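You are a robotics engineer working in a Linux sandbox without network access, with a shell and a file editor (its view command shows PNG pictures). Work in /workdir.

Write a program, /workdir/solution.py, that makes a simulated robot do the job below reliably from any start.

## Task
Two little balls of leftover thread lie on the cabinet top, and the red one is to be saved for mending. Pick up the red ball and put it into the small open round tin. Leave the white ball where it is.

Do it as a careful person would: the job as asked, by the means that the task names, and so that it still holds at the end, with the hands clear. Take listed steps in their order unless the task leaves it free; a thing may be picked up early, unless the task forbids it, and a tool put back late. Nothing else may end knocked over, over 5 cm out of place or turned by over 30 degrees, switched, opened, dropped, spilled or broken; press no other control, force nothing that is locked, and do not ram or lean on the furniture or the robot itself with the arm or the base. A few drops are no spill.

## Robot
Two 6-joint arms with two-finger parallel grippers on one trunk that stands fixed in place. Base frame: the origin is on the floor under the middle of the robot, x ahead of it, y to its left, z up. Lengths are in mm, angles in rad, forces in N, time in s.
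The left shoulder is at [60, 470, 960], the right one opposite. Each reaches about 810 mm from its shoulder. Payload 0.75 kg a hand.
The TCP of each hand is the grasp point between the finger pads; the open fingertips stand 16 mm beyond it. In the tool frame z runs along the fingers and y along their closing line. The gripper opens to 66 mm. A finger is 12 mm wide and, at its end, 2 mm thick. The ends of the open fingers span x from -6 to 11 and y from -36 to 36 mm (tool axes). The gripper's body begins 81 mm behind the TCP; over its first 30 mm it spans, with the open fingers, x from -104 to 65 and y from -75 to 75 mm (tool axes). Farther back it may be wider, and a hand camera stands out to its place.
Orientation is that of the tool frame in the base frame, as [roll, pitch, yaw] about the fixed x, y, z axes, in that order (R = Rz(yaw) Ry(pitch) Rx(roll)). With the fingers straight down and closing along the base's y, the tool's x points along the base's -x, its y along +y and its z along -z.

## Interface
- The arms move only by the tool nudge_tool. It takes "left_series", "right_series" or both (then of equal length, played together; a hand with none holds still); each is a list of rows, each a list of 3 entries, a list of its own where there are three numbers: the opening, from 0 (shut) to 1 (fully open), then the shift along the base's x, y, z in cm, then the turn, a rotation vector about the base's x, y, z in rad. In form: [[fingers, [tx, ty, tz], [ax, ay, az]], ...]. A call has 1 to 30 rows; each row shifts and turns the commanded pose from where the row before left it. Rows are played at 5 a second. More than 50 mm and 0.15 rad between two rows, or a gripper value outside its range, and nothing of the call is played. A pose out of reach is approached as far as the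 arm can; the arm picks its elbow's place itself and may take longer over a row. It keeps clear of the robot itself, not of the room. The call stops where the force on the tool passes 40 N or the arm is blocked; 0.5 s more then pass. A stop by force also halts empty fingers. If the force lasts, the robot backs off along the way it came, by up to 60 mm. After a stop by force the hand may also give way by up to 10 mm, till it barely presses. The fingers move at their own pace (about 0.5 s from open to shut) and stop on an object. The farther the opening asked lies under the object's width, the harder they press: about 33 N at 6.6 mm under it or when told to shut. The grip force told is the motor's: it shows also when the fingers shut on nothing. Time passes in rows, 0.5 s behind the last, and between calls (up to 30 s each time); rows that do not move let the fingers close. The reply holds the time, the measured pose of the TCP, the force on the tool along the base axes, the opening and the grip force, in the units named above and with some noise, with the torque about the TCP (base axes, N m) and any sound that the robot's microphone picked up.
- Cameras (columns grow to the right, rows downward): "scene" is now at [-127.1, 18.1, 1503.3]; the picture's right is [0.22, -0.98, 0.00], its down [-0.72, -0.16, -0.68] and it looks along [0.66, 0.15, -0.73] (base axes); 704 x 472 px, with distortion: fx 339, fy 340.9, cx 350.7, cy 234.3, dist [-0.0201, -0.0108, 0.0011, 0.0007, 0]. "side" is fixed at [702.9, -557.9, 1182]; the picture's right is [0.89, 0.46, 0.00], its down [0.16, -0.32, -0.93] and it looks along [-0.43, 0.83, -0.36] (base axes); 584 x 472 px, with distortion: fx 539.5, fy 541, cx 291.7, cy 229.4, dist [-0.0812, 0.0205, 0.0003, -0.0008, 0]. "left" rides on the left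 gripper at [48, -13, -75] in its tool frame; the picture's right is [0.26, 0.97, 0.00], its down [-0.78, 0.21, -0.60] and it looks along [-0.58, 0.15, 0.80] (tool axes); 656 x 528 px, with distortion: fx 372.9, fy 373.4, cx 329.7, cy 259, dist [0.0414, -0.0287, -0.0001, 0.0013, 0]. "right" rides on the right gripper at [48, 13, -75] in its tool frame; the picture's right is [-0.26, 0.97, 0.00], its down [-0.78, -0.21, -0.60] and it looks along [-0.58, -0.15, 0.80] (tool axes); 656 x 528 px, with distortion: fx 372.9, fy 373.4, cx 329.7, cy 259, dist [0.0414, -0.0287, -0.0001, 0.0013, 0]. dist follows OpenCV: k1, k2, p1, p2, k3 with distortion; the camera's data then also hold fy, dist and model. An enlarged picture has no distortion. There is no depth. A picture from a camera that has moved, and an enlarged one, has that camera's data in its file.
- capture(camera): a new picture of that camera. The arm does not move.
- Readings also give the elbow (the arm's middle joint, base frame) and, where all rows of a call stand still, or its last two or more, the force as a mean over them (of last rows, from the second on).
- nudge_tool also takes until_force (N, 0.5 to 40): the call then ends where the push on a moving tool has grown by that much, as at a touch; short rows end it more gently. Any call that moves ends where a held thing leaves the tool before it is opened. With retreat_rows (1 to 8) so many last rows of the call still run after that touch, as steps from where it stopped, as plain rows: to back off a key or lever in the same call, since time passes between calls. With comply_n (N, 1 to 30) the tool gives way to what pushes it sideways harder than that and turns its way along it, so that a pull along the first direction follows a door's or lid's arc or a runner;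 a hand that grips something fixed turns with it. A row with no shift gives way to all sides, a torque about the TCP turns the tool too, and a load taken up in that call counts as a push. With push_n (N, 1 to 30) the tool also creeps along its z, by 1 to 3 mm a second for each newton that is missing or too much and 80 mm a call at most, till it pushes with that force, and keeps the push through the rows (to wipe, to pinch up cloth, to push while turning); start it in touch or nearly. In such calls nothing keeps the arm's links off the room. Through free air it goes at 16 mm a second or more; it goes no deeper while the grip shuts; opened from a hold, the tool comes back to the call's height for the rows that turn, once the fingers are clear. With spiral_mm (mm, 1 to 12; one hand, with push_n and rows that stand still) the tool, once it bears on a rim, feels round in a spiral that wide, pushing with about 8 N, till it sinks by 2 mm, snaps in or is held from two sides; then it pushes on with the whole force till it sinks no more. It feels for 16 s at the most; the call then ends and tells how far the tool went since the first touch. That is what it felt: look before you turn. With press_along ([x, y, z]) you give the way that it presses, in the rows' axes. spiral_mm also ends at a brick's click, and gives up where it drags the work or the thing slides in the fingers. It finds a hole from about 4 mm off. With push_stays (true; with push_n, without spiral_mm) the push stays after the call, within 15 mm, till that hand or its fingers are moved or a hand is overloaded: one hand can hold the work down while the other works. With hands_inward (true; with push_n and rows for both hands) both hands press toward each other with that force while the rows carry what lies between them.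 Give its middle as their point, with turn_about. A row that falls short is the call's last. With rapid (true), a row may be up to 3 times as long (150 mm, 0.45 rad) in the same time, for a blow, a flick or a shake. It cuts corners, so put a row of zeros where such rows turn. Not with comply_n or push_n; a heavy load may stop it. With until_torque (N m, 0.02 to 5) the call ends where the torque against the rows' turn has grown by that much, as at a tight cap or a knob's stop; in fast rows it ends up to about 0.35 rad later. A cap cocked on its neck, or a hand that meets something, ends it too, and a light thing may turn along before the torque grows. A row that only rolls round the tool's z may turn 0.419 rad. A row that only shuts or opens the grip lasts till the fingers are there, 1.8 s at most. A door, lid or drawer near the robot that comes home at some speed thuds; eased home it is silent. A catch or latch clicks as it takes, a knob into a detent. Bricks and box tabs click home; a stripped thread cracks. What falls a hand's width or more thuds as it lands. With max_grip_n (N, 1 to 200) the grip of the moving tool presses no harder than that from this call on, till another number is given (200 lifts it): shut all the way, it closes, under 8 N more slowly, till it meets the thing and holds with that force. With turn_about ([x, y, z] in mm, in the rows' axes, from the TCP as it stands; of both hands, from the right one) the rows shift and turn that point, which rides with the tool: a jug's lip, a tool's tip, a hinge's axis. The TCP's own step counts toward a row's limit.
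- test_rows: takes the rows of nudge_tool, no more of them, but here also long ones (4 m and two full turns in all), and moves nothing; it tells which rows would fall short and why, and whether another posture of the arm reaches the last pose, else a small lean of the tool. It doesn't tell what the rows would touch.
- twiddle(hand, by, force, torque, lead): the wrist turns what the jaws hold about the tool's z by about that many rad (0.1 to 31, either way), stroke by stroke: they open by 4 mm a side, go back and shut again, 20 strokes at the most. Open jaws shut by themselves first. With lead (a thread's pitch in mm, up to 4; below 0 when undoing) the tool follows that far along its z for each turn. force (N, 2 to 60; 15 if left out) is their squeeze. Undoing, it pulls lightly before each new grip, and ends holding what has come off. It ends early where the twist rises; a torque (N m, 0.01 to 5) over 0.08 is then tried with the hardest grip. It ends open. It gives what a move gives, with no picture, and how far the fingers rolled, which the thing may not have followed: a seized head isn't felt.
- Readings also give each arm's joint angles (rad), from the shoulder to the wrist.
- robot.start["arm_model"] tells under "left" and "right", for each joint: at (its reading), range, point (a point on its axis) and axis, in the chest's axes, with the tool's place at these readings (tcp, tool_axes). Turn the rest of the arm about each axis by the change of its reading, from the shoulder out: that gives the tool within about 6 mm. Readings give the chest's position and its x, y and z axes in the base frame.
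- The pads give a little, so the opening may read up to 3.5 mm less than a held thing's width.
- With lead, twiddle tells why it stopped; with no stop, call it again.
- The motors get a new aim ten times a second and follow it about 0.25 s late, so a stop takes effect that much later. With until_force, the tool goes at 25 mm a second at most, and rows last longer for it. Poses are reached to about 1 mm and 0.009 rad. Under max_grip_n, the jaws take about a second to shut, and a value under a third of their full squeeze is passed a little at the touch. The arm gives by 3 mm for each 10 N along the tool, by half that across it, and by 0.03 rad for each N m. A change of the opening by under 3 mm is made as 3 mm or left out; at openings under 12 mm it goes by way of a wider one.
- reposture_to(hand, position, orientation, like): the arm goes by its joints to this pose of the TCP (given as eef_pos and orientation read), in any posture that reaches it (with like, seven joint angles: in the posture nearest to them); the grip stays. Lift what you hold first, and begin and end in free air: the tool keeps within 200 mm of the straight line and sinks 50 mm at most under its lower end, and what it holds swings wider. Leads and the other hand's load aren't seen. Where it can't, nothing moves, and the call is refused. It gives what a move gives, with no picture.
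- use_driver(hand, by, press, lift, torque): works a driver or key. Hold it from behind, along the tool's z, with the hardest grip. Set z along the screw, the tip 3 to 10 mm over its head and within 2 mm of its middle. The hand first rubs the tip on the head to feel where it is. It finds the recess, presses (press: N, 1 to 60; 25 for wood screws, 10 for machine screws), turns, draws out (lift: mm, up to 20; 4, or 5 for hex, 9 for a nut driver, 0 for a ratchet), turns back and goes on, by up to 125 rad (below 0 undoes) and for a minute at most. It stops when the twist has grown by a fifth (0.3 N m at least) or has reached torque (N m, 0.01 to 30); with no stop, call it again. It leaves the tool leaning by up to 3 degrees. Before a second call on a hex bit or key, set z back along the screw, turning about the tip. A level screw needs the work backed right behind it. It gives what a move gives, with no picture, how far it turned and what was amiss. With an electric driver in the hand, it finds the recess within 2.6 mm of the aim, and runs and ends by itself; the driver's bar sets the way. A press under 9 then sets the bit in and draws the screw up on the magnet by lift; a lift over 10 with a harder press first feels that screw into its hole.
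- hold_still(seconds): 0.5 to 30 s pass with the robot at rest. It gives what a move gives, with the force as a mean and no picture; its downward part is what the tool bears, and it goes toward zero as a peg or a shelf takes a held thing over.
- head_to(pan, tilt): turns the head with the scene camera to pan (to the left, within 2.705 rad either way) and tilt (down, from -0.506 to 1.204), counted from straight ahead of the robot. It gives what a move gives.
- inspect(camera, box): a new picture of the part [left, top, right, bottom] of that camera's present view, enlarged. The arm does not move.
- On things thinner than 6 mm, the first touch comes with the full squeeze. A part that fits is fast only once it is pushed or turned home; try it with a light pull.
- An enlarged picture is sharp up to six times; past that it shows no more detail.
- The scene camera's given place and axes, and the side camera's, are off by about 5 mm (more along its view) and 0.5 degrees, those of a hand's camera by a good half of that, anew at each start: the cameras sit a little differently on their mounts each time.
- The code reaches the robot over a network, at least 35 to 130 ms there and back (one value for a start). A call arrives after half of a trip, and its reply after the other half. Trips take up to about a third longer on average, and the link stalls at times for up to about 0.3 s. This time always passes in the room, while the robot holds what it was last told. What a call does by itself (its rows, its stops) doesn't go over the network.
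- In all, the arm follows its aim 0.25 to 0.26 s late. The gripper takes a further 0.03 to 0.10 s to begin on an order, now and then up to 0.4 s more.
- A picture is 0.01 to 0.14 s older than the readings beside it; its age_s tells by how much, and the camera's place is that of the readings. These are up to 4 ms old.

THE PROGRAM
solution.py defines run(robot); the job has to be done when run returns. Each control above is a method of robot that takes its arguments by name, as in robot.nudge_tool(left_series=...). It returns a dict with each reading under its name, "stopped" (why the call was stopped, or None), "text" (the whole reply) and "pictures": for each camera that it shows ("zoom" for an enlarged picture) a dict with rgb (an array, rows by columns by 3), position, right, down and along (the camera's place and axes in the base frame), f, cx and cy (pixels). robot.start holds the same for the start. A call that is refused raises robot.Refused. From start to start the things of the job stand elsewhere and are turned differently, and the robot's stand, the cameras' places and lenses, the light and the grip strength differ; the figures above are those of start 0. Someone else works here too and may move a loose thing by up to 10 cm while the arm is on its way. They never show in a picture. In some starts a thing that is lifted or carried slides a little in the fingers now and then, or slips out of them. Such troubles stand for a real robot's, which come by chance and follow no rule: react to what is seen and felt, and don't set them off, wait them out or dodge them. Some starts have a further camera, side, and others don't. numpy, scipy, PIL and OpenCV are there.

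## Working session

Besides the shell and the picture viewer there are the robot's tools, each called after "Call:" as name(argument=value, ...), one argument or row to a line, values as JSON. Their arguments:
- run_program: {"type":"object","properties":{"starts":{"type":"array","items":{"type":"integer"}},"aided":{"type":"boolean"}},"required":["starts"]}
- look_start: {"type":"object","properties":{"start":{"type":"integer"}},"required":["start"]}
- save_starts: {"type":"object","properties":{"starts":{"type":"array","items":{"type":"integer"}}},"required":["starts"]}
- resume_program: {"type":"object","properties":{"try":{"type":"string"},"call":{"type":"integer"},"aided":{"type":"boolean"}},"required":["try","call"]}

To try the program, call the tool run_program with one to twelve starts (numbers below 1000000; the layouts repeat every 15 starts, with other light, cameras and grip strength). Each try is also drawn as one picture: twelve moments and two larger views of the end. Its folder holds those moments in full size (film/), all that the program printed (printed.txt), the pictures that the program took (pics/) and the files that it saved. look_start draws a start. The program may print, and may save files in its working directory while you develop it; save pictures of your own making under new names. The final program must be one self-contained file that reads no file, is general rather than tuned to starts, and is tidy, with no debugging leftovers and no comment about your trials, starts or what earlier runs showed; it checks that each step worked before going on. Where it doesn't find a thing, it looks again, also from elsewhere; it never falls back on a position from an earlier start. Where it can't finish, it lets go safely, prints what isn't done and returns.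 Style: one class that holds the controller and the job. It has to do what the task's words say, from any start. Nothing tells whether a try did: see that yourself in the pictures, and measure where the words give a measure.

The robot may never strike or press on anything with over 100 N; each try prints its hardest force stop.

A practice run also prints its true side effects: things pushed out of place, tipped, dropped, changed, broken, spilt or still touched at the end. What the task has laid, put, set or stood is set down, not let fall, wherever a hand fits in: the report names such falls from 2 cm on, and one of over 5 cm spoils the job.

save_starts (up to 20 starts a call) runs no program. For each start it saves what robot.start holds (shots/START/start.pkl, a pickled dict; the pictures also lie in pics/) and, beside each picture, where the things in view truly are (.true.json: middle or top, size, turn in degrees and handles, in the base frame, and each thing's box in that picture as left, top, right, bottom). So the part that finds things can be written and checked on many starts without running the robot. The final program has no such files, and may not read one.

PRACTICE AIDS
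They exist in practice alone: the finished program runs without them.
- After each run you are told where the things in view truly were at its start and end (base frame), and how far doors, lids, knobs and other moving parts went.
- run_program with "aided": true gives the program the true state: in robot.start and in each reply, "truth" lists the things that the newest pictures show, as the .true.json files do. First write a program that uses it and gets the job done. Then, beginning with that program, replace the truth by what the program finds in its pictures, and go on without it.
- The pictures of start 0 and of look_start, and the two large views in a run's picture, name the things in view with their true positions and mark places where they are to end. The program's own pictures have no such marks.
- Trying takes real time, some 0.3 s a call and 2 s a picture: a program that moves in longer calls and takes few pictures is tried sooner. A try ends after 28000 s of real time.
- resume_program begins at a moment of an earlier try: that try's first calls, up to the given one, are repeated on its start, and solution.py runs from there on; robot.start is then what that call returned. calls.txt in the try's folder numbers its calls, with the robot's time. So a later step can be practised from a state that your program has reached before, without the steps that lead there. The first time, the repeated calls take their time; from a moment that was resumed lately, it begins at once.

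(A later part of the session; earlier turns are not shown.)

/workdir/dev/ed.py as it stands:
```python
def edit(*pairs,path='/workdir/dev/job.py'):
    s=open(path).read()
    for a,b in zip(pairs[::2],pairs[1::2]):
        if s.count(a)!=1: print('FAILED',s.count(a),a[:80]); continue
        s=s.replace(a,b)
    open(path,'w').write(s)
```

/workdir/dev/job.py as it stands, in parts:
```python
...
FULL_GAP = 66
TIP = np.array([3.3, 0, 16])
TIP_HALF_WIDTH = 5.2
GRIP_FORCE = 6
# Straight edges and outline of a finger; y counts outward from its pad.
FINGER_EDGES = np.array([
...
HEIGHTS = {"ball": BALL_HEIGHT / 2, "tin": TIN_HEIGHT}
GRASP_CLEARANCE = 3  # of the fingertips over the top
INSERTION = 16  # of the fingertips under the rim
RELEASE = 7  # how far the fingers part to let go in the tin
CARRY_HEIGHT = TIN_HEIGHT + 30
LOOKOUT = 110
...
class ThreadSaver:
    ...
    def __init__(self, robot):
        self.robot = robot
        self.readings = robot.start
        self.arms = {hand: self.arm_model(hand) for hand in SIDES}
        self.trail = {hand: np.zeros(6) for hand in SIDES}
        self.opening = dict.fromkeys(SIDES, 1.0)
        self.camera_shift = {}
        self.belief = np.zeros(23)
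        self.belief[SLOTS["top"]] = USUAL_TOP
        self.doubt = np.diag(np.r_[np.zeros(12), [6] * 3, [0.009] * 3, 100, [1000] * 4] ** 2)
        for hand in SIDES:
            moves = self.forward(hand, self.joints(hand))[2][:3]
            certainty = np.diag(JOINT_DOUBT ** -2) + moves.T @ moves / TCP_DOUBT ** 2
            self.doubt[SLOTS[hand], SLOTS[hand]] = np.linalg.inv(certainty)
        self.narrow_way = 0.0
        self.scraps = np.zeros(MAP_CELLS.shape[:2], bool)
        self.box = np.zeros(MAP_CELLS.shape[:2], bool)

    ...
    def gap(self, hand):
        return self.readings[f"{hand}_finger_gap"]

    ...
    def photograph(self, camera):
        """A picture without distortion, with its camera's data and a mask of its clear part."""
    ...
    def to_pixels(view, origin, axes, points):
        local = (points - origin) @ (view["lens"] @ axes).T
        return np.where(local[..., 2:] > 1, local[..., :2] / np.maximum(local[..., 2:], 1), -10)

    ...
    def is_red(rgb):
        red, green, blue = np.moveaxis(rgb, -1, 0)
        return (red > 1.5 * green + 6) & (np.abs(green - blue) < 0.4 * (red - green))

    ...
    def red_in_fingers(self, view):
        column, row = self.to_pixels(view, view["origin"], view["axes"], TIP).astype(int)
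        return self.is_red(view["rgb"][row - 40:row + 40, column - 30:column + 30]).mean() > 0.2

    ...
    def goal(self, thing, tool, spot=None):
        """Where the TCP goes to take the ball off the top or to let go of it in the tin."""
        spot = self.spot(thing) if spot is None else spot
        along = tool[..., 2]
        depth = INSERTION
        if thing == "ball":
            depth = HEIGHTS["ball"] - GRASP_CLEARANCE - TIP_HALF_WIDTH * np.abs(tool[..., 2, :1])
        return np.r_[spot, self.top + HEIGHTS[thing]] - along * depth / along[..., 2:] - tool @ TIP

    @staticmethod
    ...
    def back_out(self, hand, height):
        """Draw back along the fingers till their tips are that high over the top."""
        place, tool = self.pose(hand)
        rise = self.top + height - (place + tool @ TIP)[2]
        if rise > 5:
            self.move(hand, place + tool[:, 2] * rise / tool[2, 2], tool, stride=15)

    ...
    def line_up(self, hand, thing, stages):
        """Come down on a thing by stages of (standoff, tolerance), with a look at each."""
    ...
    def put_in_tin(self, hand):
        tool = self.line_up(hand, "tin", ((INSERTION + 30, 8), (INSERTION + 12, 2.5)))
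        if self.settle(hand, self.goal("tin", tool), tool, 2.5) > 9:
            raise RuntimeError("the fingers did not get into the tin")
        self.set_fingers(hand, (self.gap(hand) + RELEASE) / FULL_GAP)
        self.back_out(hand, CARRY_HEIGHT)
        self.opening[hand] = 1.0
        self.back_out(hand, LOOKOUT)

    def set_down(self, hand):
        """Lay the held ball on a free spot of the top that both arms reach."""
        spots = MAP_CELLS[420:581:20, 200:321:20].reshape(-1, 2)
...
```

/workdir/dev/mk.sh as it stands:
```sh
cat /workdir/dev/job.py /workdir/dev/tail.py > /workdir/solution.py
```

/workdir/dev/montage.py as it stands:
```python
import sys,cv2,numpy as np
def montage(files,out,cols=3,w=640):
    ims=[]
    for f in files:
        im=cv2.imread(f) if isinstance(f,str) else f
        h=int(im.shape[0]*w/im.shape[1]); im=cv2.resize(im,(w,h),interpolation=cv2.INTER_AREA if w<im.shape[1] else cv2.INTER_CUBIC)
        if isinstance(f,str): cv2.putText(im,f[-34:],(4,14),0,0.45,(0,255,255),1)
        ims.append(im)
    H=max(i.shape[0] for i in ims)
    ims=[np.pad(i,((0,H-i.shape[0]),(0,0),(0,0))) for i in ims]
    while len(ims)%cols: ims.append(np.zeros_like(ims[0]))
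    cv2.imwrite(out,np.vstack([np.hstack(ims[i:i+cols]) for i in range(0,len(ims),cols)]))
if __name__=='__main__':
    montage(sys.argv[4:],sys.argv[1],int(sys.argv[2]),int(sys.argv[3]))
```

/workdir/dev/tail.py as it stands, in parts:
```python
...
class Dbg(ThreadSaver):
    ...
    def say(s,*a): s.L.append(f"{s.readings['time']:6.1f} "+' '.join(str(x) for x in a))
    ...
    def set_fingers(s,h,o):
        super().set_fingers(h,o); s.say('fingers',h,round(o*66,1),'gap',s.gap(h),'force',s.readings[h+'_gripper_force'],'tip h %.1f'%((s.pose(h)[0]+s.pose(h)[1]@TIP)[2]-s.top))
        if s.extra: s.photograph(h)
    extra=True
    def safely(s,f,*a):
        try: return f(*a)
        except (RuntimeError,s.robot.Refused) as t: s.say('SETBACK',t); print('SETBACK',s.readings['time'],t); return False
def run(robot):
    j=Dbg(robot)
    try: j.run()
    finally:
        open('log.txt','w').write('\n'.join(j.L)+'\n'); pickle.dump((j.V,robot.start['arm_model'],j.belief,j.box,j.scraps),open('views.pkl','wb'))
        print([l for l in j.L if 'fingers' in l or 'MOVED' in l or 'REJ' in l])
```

View /workdir/runs/007_start1/film.png

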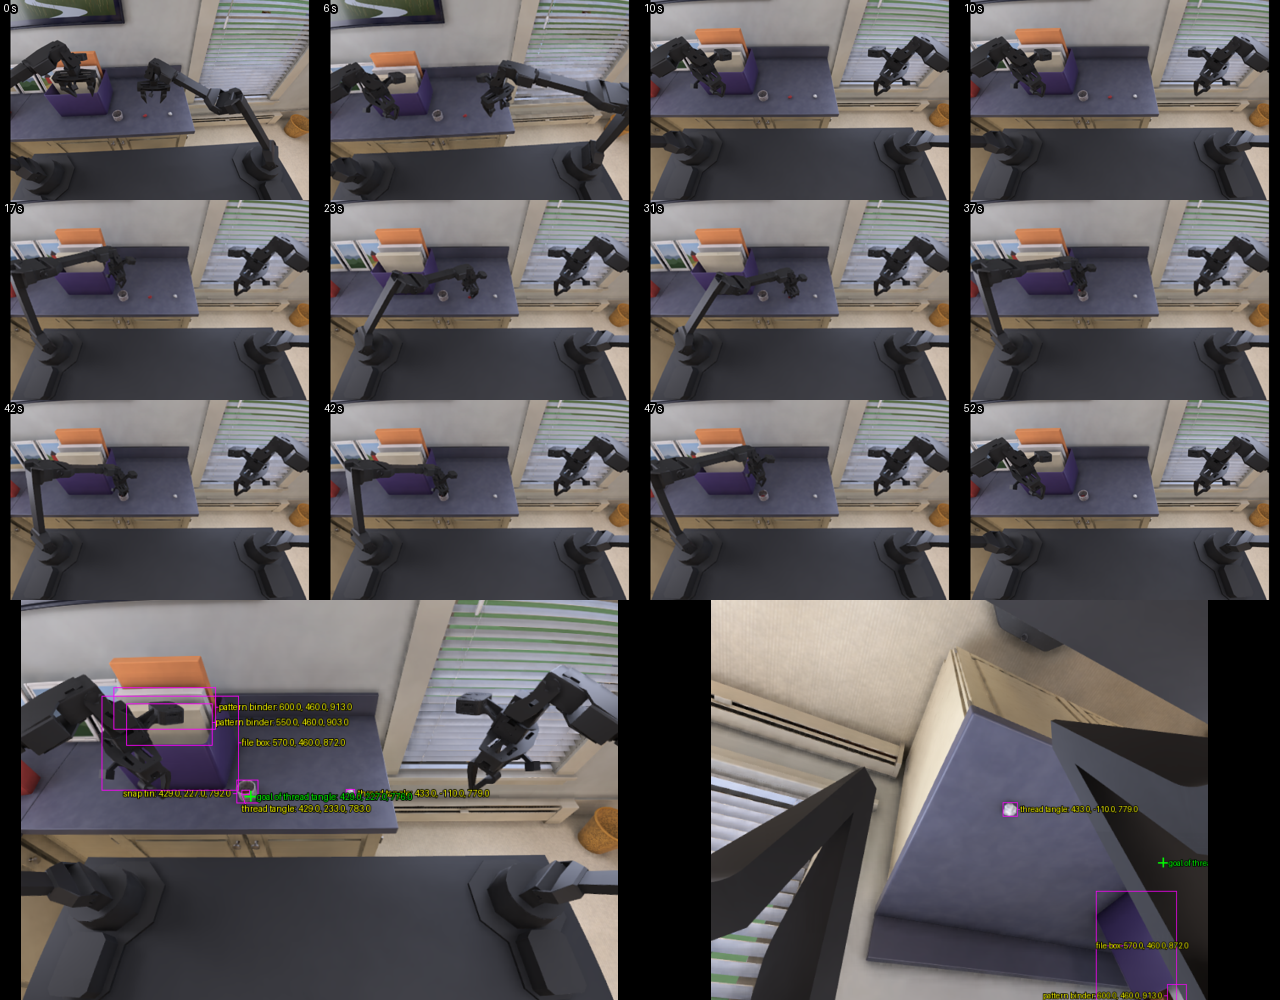

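```bash
cd /workdir && cat > dev/show.py <<'EOF'
import pickle,sys; sys.path.insert(0,'dev')
import numpy as np, cv2
from montage import montage
ims=[]
for a in sys.argv[2:]:
    d,ix=a.split(':'); V=pickle.load(open(f'runs/{d}/views.pkl','rb'))[0]
    for i in (range(len(V)) if ix=='' else map(int,ix.split(','))):
        im=V[i][1]['rgb'][...,::-1].copy()
        if V[i][0]!='scene' and sys.argv[1]=='c': im=im[:330,125:535].copy()
        else: im=cv2.resize(im,(656,528))
        cv2.putText(im,f'{d[4:]} #{i%len(V)}',(5,20),0,.6,(0,255,255),1); ims.append(cv2.resize(im,(656,528)))
montage(ims,'dev/m1.png',5,390)
EOF
python3 dev/show.py c 007_start4:1,6,7,8,9,10,11,12 007_start1:1,6,7,8,9,10,11; python3 -c "
import json;print(json.load(open('/workdir/runs/007_start1/pics/008_zoom.json')))"; file runs/007_start1/pics/008_zoom.png
```

```text
{'position': [-130.4, 0.1, 1495.8], 'right': [0.0009, -1.0, 0.0], 'down': [-0.7948, -0.0007, -0.6069], 'along': [0.6069, 0.0006, -0.7948], 'f': 523.6, 'cx': 352.8, 'cy': 234.3, 'age_s': 0.122}bash: file: command not found
```

View /workdir/dev/m1.png

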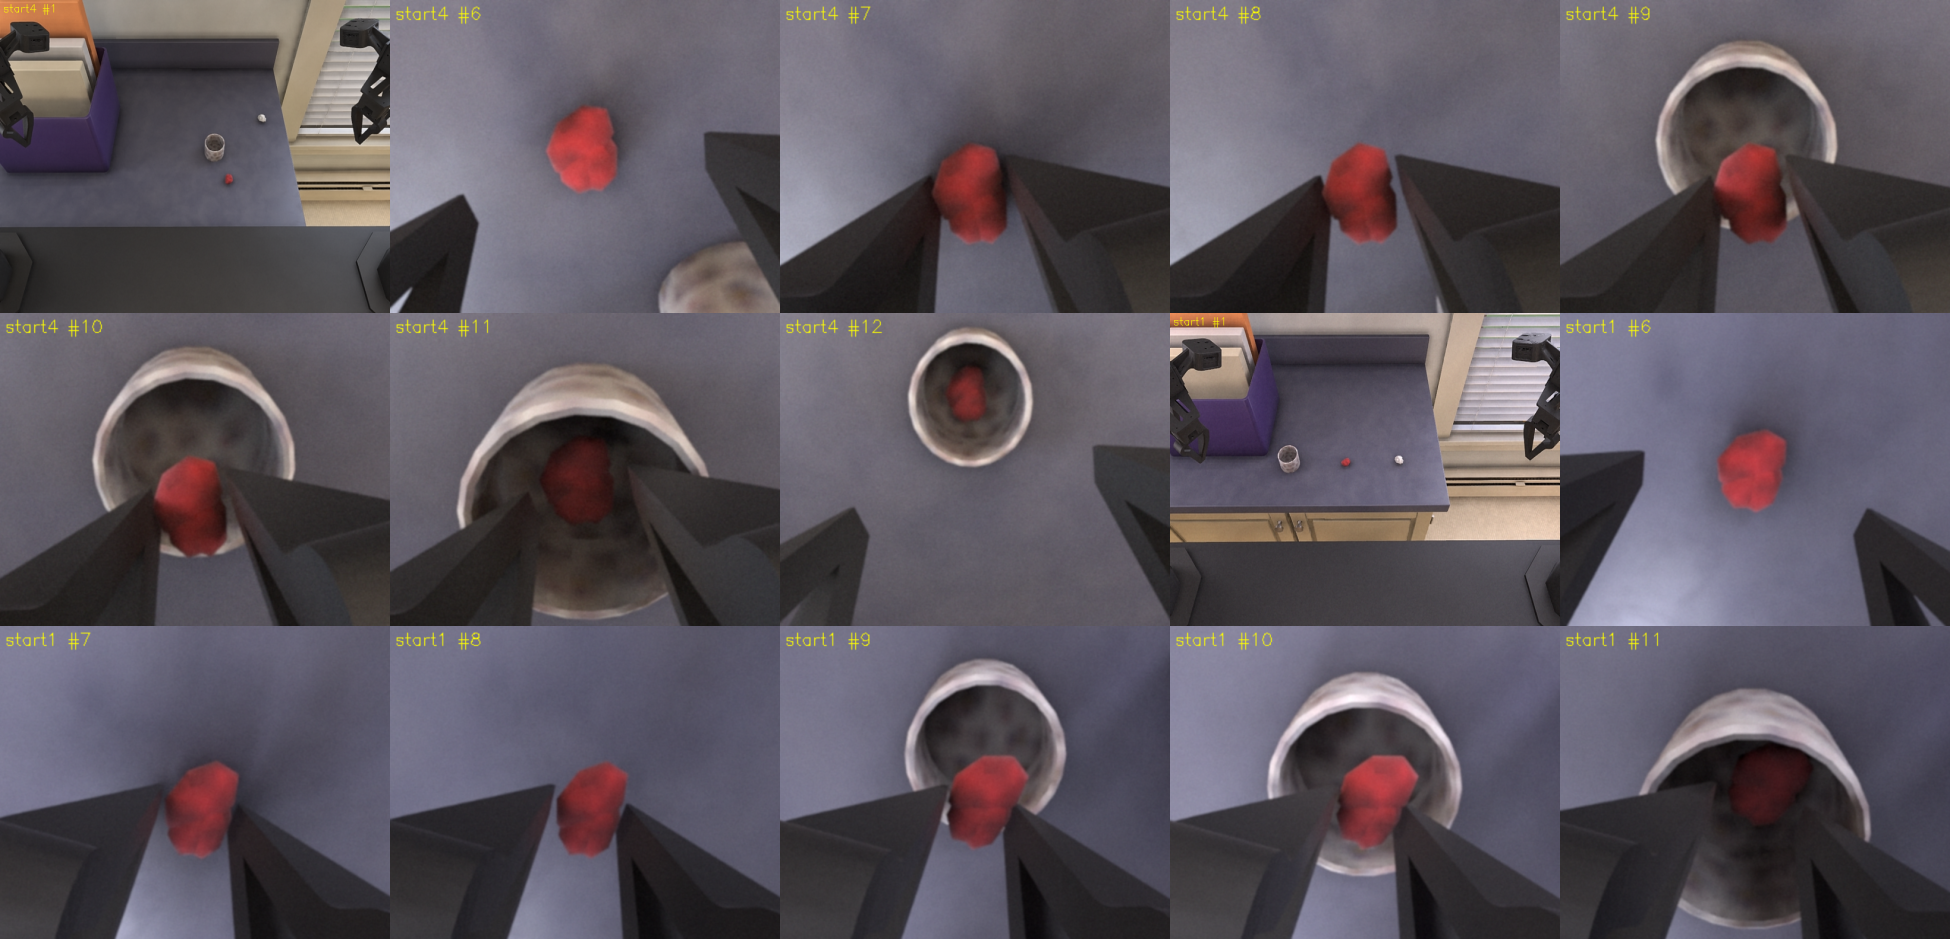

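```bash
cd /workdir && python3 - <<'EOF'
import sys; sys.path.insert(0,'/workdir/dev')
from ed import edit
edit('''        along = tool[..., 2]
        depth = INSERTION
        if thing == "ball":
            depth = HEIGHTS["ball"] - GRASP_CLEARANCE - TIP_HALF_WIDTH * np.abs(tool[..., 2, :1])
        return np.r_[spot, self.top + HEIGHTS[thing]] - along * depth / along[..., 2:] - tool @ TIP
''','''        middle = np.r_[spot, self.top + HEIGHTS[thing]]
        if thing == "tin":
            return middle - tool @ (TIP - [FINGER_SKEW * self.insertion, 0, self.insertion])
        depth = HEIGHTS["ball"] - GRASP_CLEARANCE - TIP_HALF_WIDTH * np.abs(tool[..., 2, :1])
        return middle - tool[..., 2] * depth / tool[..., 2, 2:] - tool @ TIP
''',
'''TIP_HALF_WIDTH = 5.2
''','''TIP_HALF_WIDTH = 5.2
FINGER_SKEW = 0.13  # a finger's middle runs back from its tip toward -x by that much
''',
'''INSERTION = 16  # of the fingertips under the rim
RELEASE = 7  # how far the fingers part to let go in the tin
''','''RELEASE = 6  # how far the fingers part to let go in the tin
FITTING_GAPS, FITTING_DEPTHS = (27, 36), (18, 10)  # how deep the tapered fingers go into the tin
''',
'''        self.narrow_way = 0.0
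''','''        self.narrow_way = 0.0
        self.insertion = FITTING_DEPTHS[0]
''',
'''        tool = self.line_up(hand, "tin", ((INSERTION + 30, 8), (INSERTION + 12, 2.5)))
''','''        self.insertion = np.interp(self.gap(hand) + RELEASE, FITTING_GAPS, FITTING_DEPTHS)
        tool = self.line_up(hand, "tin", ((self.insertion + 30, 8), (self.insertion + 12, 2.5)))
''',
'''        self.set_fingers(hand, (self.gap(hand) + RELEASE) / FULL_GAP)
        self.back_out(hand, CARRY_HEIGHT)
''','''        self.set_fingers(hand, (self.gap(hand) + RELEASE) / FULL_GAP)
        self.set_fingers(hand, (self.gap(hand) - 3.5) / FULL_GAP)  # off the wall, so the tin can't come along
        self.back_out(hand, CARRY_HEIGHT)
        if self.red_in_fingers(self.photograph(hand)):
            self.set_fingers(hand, 0)
            raise RuntimeError("the ball did not leave the fingers")
''',
'''view["rgb"][row - 40:row + 40, column - 30:column + 30]).mean() > 0.2''','''view["rgb"][row:row + 40, column - 25:column + 25]).mean() > 0.2''')
edit('''    def safely(s''','''    def red_in_fingers(s,v):
        c,r=s.to_pixels(v,v['origin'],v['axes'],TIP).astype(int); s.say('red share %.2f'%s.is_red(v['rgb'][r:r+40,c-25:c+25]).mean()); return super().red_in_fingers(v)
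    def safely(s''',"        if s.extra: s.photograph(h)\n    extra=True\n","","print([l for l in j.L if 'fingers' in l or 'MOVED' in l or 'REJ' in l])","pass",path='/workdir/dev/tail.py')
EOF
sh dev/mk.sh
cat > dev/sum.py <<'EOF'
import sys,glob,re
for d in sorted(glob.glob(f'/workdir/runs/{sys.argv[1]}_*'),key=lambda d:int(d.split('start')[-1])):
    L=open(d+'/log.txt').read().split('\n'); o=[]
    for i,l in enumerate(L):
        w=l.split()
        if 'fingers' in w[1:2]: 
            m=[x for x in L[:i] if ' move ' in x][-1]; y=re.search(r'yaw (\S+) lean (\S+)',m).groups()
            if w[3]=='0': o.append(f'| grip {w[2][0]} y{y[0]} l{y[1]} gap {w[5]} h {w[-1]}')
            elif 'fingers' not in L[i-1]: o.append(f'rel l{y[1]} {w[3]}/{w[5]} h {w[-1]}')
        if 'MOVED' in l: o.append(f'M{w[1][3:]}{w[3][0]}')
        if 'REJ' in l: o.append(f'REJ{w[1][3:]}{w[3][0]}')
        if 'SETBACK' in l: o.append('!!'+l[:90])
        if 'red share' in l: o.append('r'+w[-1])
    print(d.split('/')[-1],*o)
EOF
```

```text
(no output)
```

Call:
run_program(
  starts=[0,2,3,5,6,7],
)

```text
start 0: the program ran to its end; ended at 119 s after 76 calls; force stops 0; side effects: none; picture: runs/008_start0/film.png
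truly, at the start (base frame, mm): thread tangle middle [562.0, -55.0, 779.0], turned 164.0 degrees; snap tin top [565.0, 150.0, 776.0], turned 10.0 degrees; snap tin middle [565.0, 150.0, 792.0], turned 10.0 degrees; pattern binder middle [550.0, 460.0, 903.0], turned -90.0 degrees; pattern binder middle [600.0, 460.0, 913.0], turned -90.0 degrees; file box middle [570.0, 460.0, 872.0], turned -90.0 degrees; pattern binder middle [650.0, 460.0, 948.0], turned -90.0 degrees
truly, at the end (base frame, mm): thread tangle middle [573.0, 142.0, 783.0], turned -106.0 degrees; snap tin top [564.0, 150.0, 776.0], turned 10.0 degrees; pattern binder middle [550.0, 460.0, 903.0], turned -90.0 degrees; pattern binder middle [600.0, 460.0, 913.0], turned -90.0 degrees; file box middle [570.0, 460.0, 872.0], turned -90.0 degrees
truly, parts that move: right credenza door turns from 0 (shut) to 105 (open) degrees: 0 at the start, 0 to 0 on the way, 0 at the end
SETBACK 97.6 the left arm stopped: stopped in row 4 (left hand): the held thing left the tool; the commanded pose is now the measured one
Done: the red ball lies in the tin.

start 2: the program ran to its end; ended at 54 s after 38 calls; force stops 0; side effects: none; picture: runs/008_start2/film.png
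truly, at the start (base frame, mm): thread tangle middle [427.0, -112.0, 779.0], turned 171.0 degrees; snap tin top [505.0, -151.0, 776.0], turned -102.0 degrees; snap tin middle [505.0, -151.0, 792.0], turned -102.0 degrees; thread tangle middle [580.0, -279.0, 779.0], turned -90.0 degrees; pattern binder middle [500.0, 410.0, 903.0], turned -90.0 degrees; pattern binder middle [550.0, 410.0, 913.0], turned -90.0 degrees; file box middle [520.0, 410.0, 872.0], turned -90.0 degrees; pattern binder middle [600.0, 410.0, 948.0], turned -90.0 degrees
truly, at the end (base frame, mm): thread tangle middle [503.0, -155.0, 783.0], turned 104.0 degrees; snap tin top [505.0, -151.0, 776.0], turned -102.0 degrees; pattern binder middle [500.0, 410.0, 903.0], turned -90.0 degrees; pattern binder middle [550.0, 410.0, 913.0], turned -90.0 degrees; file box middle [520.0, 410.0, 872.0], turned -90.0 degrees; pattern binder middle [600.0, 410.0, 948.0], turned -90.0 degrees; snap tin middle [505.0, -151.0, 792.0], turned -102.0 degrees
truly, parts that move: right credenza door turns from 0 (shut) to 105 (open) degrees: 0 at the start, 0 to 0 on the way, 0 at the end
Done: the red ball lies in the tin.

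start 3: the program ran to its end; ended at 56 s after 37 calls; force stops 0; side effects: none; picture: runs/008_start3/film.png
truly, at the start (base frame, mm): thread tangle middle [300.0, -155.0, 779.0], turned 39.0 degrees; snap tin top [247.0, 57.0, 776.0], turned 142.0 degrees; snap tin middle [247.0, 57.0, 792.0], turned 142.0 degrees; thread tangle middle [366.0, -110.0, 779.0], turned -90.0 degrees; pattern binder middle [450.0, 460.0, 903.0], turned -90.0 degrees; pattern binder middle [500.0, 460.0, 913.0], turned -90.0 degrees; file box middle [470.0, 460.0, 872.0], turned -90.0 degrees; pattern binder middle [550.0, 460.0, 948.0], turned -90.0 degrees
truly, at the end (base frame, mm): thread tangle middle [245.0, 53.0, 783.0], turned 84.0 degrees; snap tin top [247.0, 56.0, 776.0], turned 141.0 degrees; pattern binder middle [450.0, 460.0, 903.0], turned -90.0 degrees; pattern binder middle [500.0, 460.0, 913.0], turned -90.0 degrees; file box middle [470.0, 460.0, 872.0], turned -90.0 degrees; pattern binder middle [550.0, 460.0, 948.0], turned -90.0 degrees; thread tangle middle [366.0, -110.0, 779.0], turned -90.0 degrees; snap tin middle [247.0, 56.0, 792.0], turned 141.0 degrees
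truly, parts that move: right credenza door turns from 0 (shut) to 105 (open) degrees: 0 at the start, 0 to 0 on the way, 0 at the end
Done: the red ball lies in the tin.

start 5: the program ran to its end; ended at 51 s after 36 calls; force stops 0; side effects: none; picture: runs/008_start5/film.png
truly, at the start (base frame, mm): thread tangle middle [426.0, -166.0, 779.0], turned -9.0 degrees; snap tin top [432.0, -71.0, 776.0], turned 41.0 degrees; snap tin middle [432.0, -71.0, 792.0], turned 41.0 degrees; thread tangle middle [580.0, -237.0, 779.0], turned -90.0 degrees
truly, at the end (base frame, mm): thread tangle middle [432.0, -71.0, 783.0], turned -37.0 degrees; snap tin top [432.0, -71.0, 776.0], turned 41.0 degrees; pattern binder middle [500.0, 460.0, 903.0], turned -90.0 degrees; pattern binder middle [550.0, 460.0, 913.0], turned -90.0 degrees; file box middle [520.0, 460.0, 872.0], turned -90.0 degrees; pattern binder middle [600.0, 460.0, 948.0], turned -90.0 degrees; snap tin middle [432.0, -71.0, 792.0], turned 41.0 degrees
truly, parts that move: right credenza door turns from 0 (shut) to 105 (open) degrees: 0 at the start, 0 to 0 on the way, 0 at the end
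Done: the red ball lies in the tin.

start 6: the program ran to its end; ended at 52 s after 37 calls; force stops 0; side effects: none; picture: runs/008_start6/film.png
truly, at the start (base frame, mm): thread tangle middle [248.0, -11.0, 779.0], turned 110.0 degrees; snap tin top [349.0, -24.0, 776.0], turned 39.0 degrees; snap tin middle [349.0, -24.0, 792.0], turned 39.0 degrees; thread tangle middle [383.0, -160.0, 779.0], turned -90.0 degrees; pattern binder middle [450.0, 410.0, 903.0], turned -90.0 degrees; pattern binder middle [500.0, 410.0, 913.0], turned -90.0 degrees; file box middle [470.0, 410.0, 872.0], turned -90.0 degrees; pattern binder middle [550.0, 410.0, 948.0], turned -90.0 degrees
truly, at the end (base frame, mm): thread tangle middle [349.0, -27.0, 783.0], turned 109.0 degrees; snap tin top [350.0, -25.0, 776.0], turned 41.0 degrees; pattern binder middle [450.0, 410.0, 903.0], turned -90.0 degrees; pattern binder middle [500.0, 410.0, 913.0], turned -90.0 degrees; file box middle [470.0, 410.0, 872.0], turned -90.0 degrees; pattern binder middle [550.0, 410.0, 948.0], turned -90.0 degrees; thread tangle middle [383.0, -160.0, 779.0], turned -90.0 degrees; snap tin middle [350.0, -25.0, 792.0], turned 41.0 degrees
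Done: the red ball lies in the tin.

start 7: the program ran to its end; ended at 73 s after 50 calls; force stops 0; side effects: none; picture: runs/008_start7/film.png
truly, at the start (base frame, mm): thread tangle middle [539.0, 108.0, 779.0], turned -13.0 degrees; snap tin top [405.0, 235.0, 776.0], turned -81.0 degrees; pattern binder middle [550.0, 460.0, 903.0], turned -90.0 degrees; pattern binder middle [600.0, 460.0, 913.0], turned -90.0 degrees; file box middle [570.0, 460.0, 872.0], turned -90.0 degrees; pattern binder middle [650.0, 460.0, 948.0], turned -90.0 degrees; snap tin middle [405.0, 235.0, 792.0], turned -81.0 degrees; thread tangle middle [630.0, 18.0, 779.0], turned -90.0 degrees
truly, at the end (base frame, mm): thread tangle middle [402.0, 238.0, 783.0], turned -6.0 degrees; snap tin top [405.0, 235.0, 776.0], turned -81.0 degrees; snap tin middle [405.0, 235.0, 792.0], turned -81.0 degrees; pattern binder middle [550.0, 460.0, 903.0], turned -90.0 degrees; pattern binder middle [600.0, 460.0, 913.0], turned -90.0 degrees; file box middle [570.0, 460.0, 872.0], turned -90.0 degrees
truly, parts that move: right credenza door turns from 0 (shut) to 105 (open) degrees: 0 at the start, 0 to 0 on the way, 0 at the end
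SETBACK 24.2 the right hand has no free way to the ball
Done: the red ball lies in the tin.
```

```bash
cd /workdir && python3 dev/sum.py 008; sed -n '5,200p' runs/008_start0/log.txt | cut -c1-125; echo; sed -n '5,26p' runs/008_start7/log.txt | cut -c1-125; python3 dev/show.py f 008_start7:1,2,3,4,5 008_start0:10,11,12,13,14,15,16,17,18,19
```

```text
008_start0 | grip r y63 l20 gap 20.7 h 0.8 r0.94 rel l-0 49.5/49.3 h 3.0 M#10b | grip l y-58 l20 gap 20.1 h 4.1 r0.92 rel l6 25.0/23.1 h 18.4 !!  97.6 SETBACK the left arm stopped: stopped in row 4 (left hand): the held thing left the M#22b
008_start2 | grip r y108 l-3 gap 20.9 h 0.8 r1.00 rel l-0 25.8/25.6 h 22.2 r0.00 M#12b
008_start3 | grip r y-27 l-0 gap 20.9 h -0.9 r0.98 rel l-3 24.3/24.2 h 19.7 r0.00 M#11b
008_start5 | grip r y86 l-0 gap 21.8 h 0.3 r1.00 rel l-0 27.8/27.8 h 22.4 r0.00 M#11b
008_start6 | grip r y39 l-6 gap 20.0 h 3.1 r0.96 rel l-0 25.7/25.9 h 22.6 r0.00 M#11b
008_start7 M#3b M#4b !!  24.2 SETBACK the right hand has no free way to the ball | grip l y-77 l9 gap 19.2 h 0.8 r0.99 rel l-0 25.4/25.4 h 21.8 r0.00 M#16b
  10.3    see#1 scene tin 48 w chi 0.8   [562.6 141.9] top 783.0  
  10.3    see#1 scene ball 1 w chi 0.3   [559.2 -59.7] top 783.0  nw 177
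  13.4 move l [ 245  100 1040] yaw -40 lean -0 d 234 err [ 3.6 -1.9 -9.6] rot 23 gap 66.0 F [-7.0, 15.0, -7.5]
  13.4    see#2 left ball 1 w chi 0.5   [558.8 -62. ] top 785.5 hd 13.9 nw 171
  17.0 move l [549.4 147.7 932.4] yaw -33 lean 9 d 320 err [-7.3  0.  -7.3] rot 13 gap 66.0 F [-23.8, 14.9, -4.1]
  17.0    see#3 left tin 48 w chi 3.4   [561.4 146.2] top 774.0 hd 1.5 
  20.5 move l [ 245.   145.5 1040. ] yaw -40 lean -0 d 315 err [ 3.4  1.5 11.5] rot 23 gap 66.0 F [9.2, -13.6, 4.0]
  22.9 move l [ 230  330 1080] yaw -40 lean -0 d 186 err [-0.1 -1.9  5.2] rot 15 gap 66.0 F [8.3, -8.6, 5.4]
  25.4 move r [ 245 -100 1040] yaw 40 lean -0 d 235 err [ 6.2  0.9 -8. ] rot 25 gap 66.0 F [-7.4, -15.0, -7.0]
  25.4    see#4 right tin 41 w chi 6.2   [564.2 147.8] top 775.8 hd 6.8 
  25.4    see#4 right ball 1 p chi 0.1   [561.8 -55.7] top 775.9 hd 6.8 nw 171
  29.0 move r [543.7 -90.4 900.2] yaw 62 lean 20 d 329 err [-7.4 -2.4 -9. ] rot 25 gap 66.0 F [-19.1, -12.0, -0.5]
  29.0    see#5 right ball 1 w chi 1.9   [556.9 -54. ] top 776.0 hd 6.0 nw 0
  30.7 move r [546.1 -75.1 858. ] yaw 63 lean 20 d 42 err [ 1.1  0.6 -0.7] rot 5 gap 66.0 F [-20.2, -17.3, -0.3]
  30.7    see#6 right ball 1 w chi 1.5   [558.9 -52.4] top 775.3 hd 4.7 nw 1
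  32.7 move r [553.8 -62.2 822.6] yaw 63 lean 20 d 37 err [-1.  -1.9 -0.4] rot 5 gap 66.0 F [-20.5, -17.5, 3.5]
  32.7    see#7 right ball 1 w chi 0.6   [559.7 -51.8] top 774.3 hd 3.2 nw 180
  35.2 move r [559.1 -53.  792.3] yaw 63 lean 20 d 34 err [-0.5 -2.2 -2.6] rot 6 gap 50.0 F [-22.1, -18.7, 3.4]
  36.4 move r [559.1 -53.  792.3] yaw 63 lean 20 d 3 err [0.1 1.  1. ] rot 3 gap 50.0 F [-24.3, -20.0, 2.5]
  39.9 fingers right 0 gap 20.7 force 3.5 tip h 0.8
  41.7 move r [555.3 -59.6 815.5] yaw 62 lean 20 d 26 err [-1.   0.8 -0.6] rot 12 gap 20.1 F [9.2, 8.0, -6.2]
  41.7 red share 0.94
  44.1 move r [546.9 -73.7 860.5] yaw 63 lean 20 d 48 err [1.7 0.6 1.5] rot 5 gap 19.0 F [18.2, 15.6, -4.6]
  46.1 move r [410.4 -76.7 863.3] yaw 82 lean -0 d 138 err [ 4.4 -2.   8. ] rot 10 gap 19.0 F [15.7, 17.2, -3.6]
  49.0 move r [410.4 -76.7 795.3] yaw 82 lean -0 d 76 err [-2.6 -1.8  0.4] rot 10 gap 19.0 F [-0.5, -2.3, 8.6]
  50.2 move r [410.4 -76.7 795.3] yaw 82 lean -0 d 3 err [-0.6  0.9  0.4] rot 4 gap 19.0 F [-14.2, -16.7, 4.8]
  51.8 fingers right 49.5 gap 49.3 force 0.1 tip h 3.0
  54.3 move r [410.1 -74.7 900.3] yaw 83 lean -0 d 107 err [3.2 1.4 0. ] rot 6 gap 49.3 F [0.0, -0.4, -8.0]
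  56.9 move r [ 245 -100 1040] yaw 40 lean -0 d 220 err [0.4 3.4 3. ] rot 30 gap 66.0 F [8.2, 17.0, 2.9]
  59.8 move r [ 230 -330 1080] yaw 40 lean -0 d 237 err [ 2.  -1.2 11.8] rot 21 gap 66.0 F [7.0, 7.9, 5.1]
  60.9    see#10 scene tin 46 w chi 0.9   [563.3 151.2] top 774.6  
  60.9    see#10 scene ball 1 w chi 0.6 MOVED  [409.1 -81.5] top 774.6  nw 28
  63.9 move l [ 245  100 1040] yaw -40 lean -0 d 235 err [  2.3  -2.6 -13. ] rot 27 gap 66.0 F [-7.3, 16.2, -8.0]
  63.9    see#11 left ball 1 w chi 0.3   [408.2 -81.6] top 774.3 hd 2.9 nw 28
  67.5 move l [554.1 158.1 921.9] yaw -38 lean 6 d 330 err [-2.1  3.4 -5.7] rot 17 gap 66.0 F [-25.7, 15.8, -5.2]
  67.5    see#12 left tin 48 w chi 0.7   [562.1 151.9] top 774.2 hd 1.0 
  70.7 move l [387.5 -48.8 898.4] yaw -58 lean 20 d 268 err [-0.9 -0.6 -0.9] rot 5 gap 66.0 F [-9.9, 18.4, 0.7]
  70.7    see#13 left ball 1 w chi 1.3   [409.9 -85.7] top 772.0 hd 0.8 nw 31
  72.3 move l [397.3 -65.6 854. ] yaw -58 lean 20 d 45 err [-1.1  2.1 -2. ] rot 4 gap 66.0 F [-12.4, 21.6, 1.1]
  72.3    see#14 left ball 1 w chi 0.2   [410.2 -86.3] top 771.6 hd 0.8 nw 30
  74.3 move l [404.4 -77.  818.8] yaw -58 lean 20 d 36 err [ 0.9  1.4 -0.6] rot 5 gap 66.0 F [-15.3, 25.4, 0.7]
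  74.3    see#15 left ball 1 w chi 0.0   [410.1 -86.2] top 771.6 hd 0.9 nw 27
  76.4 move l [409.4 -85.  791.7] yaw -58 lean 20 d 29 err [-0.2  2.6 -0.2] rot 5 gap 50.0 F [-14.7, 25.8, 3.1]
  77.5 move l [409.4 -85.  791.7] yaw -58 lean 20 d 3 err [ 0.4 -1.2  1. ] rot 8 gap 50.0 F [-16.6, 28.8, 3.0]
  81.2 fingers left 0 gap 20.1 force 4.6 tip h 4.1
  82.6 move l [405.5 -81.2 812.7] yaw -57 lean 20 d 22 err [-1.5 -0.7 -1.7] rot 6 gap 20.1 F [17.2, -29.8, -3.7]
  82.6 red share 0.92
  84.4 move l [395.  -67.5 857.7] yaw -58 lean 20 d 50 err [ 1.1 -1.4  3.7] rot 6 gap 20.1 F [15.0, -25.9, -3.8]
  87.9 move l [560.4 152.1 857.4] yaw -44 lean 6 d 275 err [-1.4 -0.1  2.8] rot 8 gap 19.0 F [-24.7, 15.5, -2.0]
  87.9    see#17 left tin 28 w chi 1.5   [562.9 149.8] top 770.9 hd 0.8 
  89.6 move l [561.6 151.1 838.8] yaw -44 lean 6 d 21 err [ 1.8 -1.5  2.9] rot 10 gap 19.0 F [-2.8, 0.8, 4.9]
  89.6    see#18 left tin 30 w chi 0.8   [562.8 150. ] top 770.7 hd 0.6 
  91.0 move l [561.5 151.3 838.7] yaw -44 lean 6 d 4 err [-2.1  1.7 -3.7] rot 8 gap 19.0 F [28.8, -18.2, -2.6]
  91.0    see#19 left tin 23 w chi 0.9   [562.8 150.2] top 770.5 hd 0.5 
  92.3 move l [561.5 151.5 838.5] yaw -44 lean 6 d 5 err [ 0.6 -0.4 -0.3] rot 4 gap 19.0 F [-25.5, 15.5, -0.8]
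  92.3    see#20 left tin 27 w chi 0.9   [562.8 150.2] top 770.3 hd 0.5 
  94.2 move l [563.6 149.4 808.4] yaw -44 lean 6 d 30 err [-0.4  1.1 -2.2] rot 8 gap 19.0 F [7.7, -4.6, 5.1]
  95.8 fingers left 25.0 gap 23.1 force 0.1 tip h 18.4
  97.6 SETBACK the left arm stopped: stopped in row 4 (left hand): the held thing left the tool; the commanded pose is now th
  99.9 move l [555.8 156.7 896.5] yaw -44 lean 5 d 92 err [ 1.7 -1.  -5.3] rot 9 gap 20.1 F [-1.6, 0.4, -9.1]
 103.3 move l [ 245.   155.7 1040. ] yaw -40 lean -0 d 346 err [ 2.7 -1.3 14.8] rot 26 gap 66.0 F [8.5, -12.7, 3.3]
 105.5 move l [ 230  330 1080] yaw -40 lean -0 d 178 err [-0.9  0.2  5.2] rot 17 gap 66.0 F [6.9, -8.4, 4.8]
 106.5    see#22 scene tin 43 w chi 1.3   [562.8 150.3] top 770.3  
 106.5    see#22 scene ball 1 p chi 2.0 MOVED  [577.7 141.3] top 770.3  nw 27
 109.6 move l [ 245  100 1040] yaw -40 lean -0 d 235 err [  3.   -1.8 -10.7] rot 32 gap 66.0 F [-5.3, 16.0, -7.7]
 113.2 move l [555.1 156.4 917.8] yaw -38 lean 6 d 332 err [-4.9  2.8 -6.9] rot 21 gap 66.0 F [-25.7, 15.9, -4.6]
 113.2    see#24 left tin 48 w chi 2.8   [562.8 150.4] top 770.1 hd 0.5 
 113.2    see#24 left ball 1 w chi 0.0   [573.2 141.3] top 770.1 hd 0.5 nw 63
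 117.0 move l [ 245.  159. 1040.] yaw -40 lean -0 d 332 err [ 2.8  0.3 13.4] rot 26 gap 66.0 F [8.0, -12.5, 3.5]
 119.1 move l [ 230  330 1080] yaw -40 lean -0 d 174 err [0.9 0.  5.6] rot 16 gap 66.0 F [8.0, -8.0, 6.1]

  10.6    see#1 scene tin 43 w chi 0.5   [404.4 230.1] top 767.6  
  10.6    see#1 scene ball 1 w chi 0.3   [538.3 103.5] top 767.6  nw 178
  13.7 move l [ 245  100 1040] yaw -40 lean -0 d 230 err [ 0.4  0.2 -5.1] rot 13 gap 66.0 F [-7.2, 14.5, -7.7]
  13.7    see#2 left tin 48 w chi 1.9   [407.9 233.2] top 770.2 hd 7.1 
  13.7    see#2 left ball 1 p chi 1.1   [540.6 108.3] top 770.3 hd 7.1 nw 178
  17.0 move l [407.1 234.2 918.3] yaw -74 lean -0 d 244 err [-3.5  1.4  0.2] rot 32 gap 66.0 F [-11.8, 7.2, -0.9]
  17.0    see#3 left tin 48 w chi 0.8   [409.6 232.2] top 771.7 hd 1.2 
  17.0    see#3 left ball 1 p chi 9.6 MOVED  [ 345.2 -476.5] top 771.2 hd 1.2 nw 178
  19.8 move l [ 245.   235.5 1040. ] yaw -40 lean -0 d 202 err [2.8 0.6 8.8] rot 27 gap 66.0 F [1.2, 0.2, -9.1]
  21.6 move l [ 230  330 1080] yaw -40 lean -0 d 101 err [-0.4 -0.2  3.1] rot 8 gap 66.0 F [7.8, -7.6, 5.0]
  24.2 move r [ 245 -100 1040] yaw 40 lean -0 d 237 err [ 1.5  0.7 -8.9] rot 21 gap 66.0 F [-5.9, -14.8, -7.3]
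  24.2    see#4 right ball 1 w chi 9.3 MOVED  [541.7  97.7] top 771.3 hd 8.8 nw 176
  24.2 SETBACK the right hand has no free way to the ball
  25.9 move r [ 245. -101. 1040.] yaw 40 lean -0 d 10 err [0.  0.9 2.9] rot 6 gap 66.0 F [2.7, 2.5, -4.7]
  28.6 move r [ 230 -330 1080] yaw 40 lean -0 d 233 err [-0.9 -2.6  6. ] rot 16 gap 66.0 F [8.6, 9.0, 5.3]
  29.7    see#6 scene tin 43 w chi 0.3   [410.4 232.7] top 771.6  
  29.7    see#6 scene ball 1 w chi 0.1   [544.3 105.6] top 771.3  nw 177
  32.9 move l [ 245  100 1040] yaw -40 lean -0 d 234 err [  0.3  -0.3 -12.5] rot 25 gap 66.0 F [-8.0, 16.2, -6.8]
  32.9    see#7 left tin 48 w chi 1.8   [410.5 232.6] top 771.1 hd 1.3 
  32.9    see#7 left ball 1 p chi 0.2   [544.8 106. ] top 770.9 hd 1.2 nw 177
  35.9 move l [413.7 227.4 918.7] yaw -63 lean -3 d 237 err [-1.1  0.4  0.4] rot 24 gap 66.0 F [-13.5, 8.6, -1.2]
  35.9    see#8 left tin 48 w chi 1.7   [411.1 233.2] top 770.2 hd 0.8 
```

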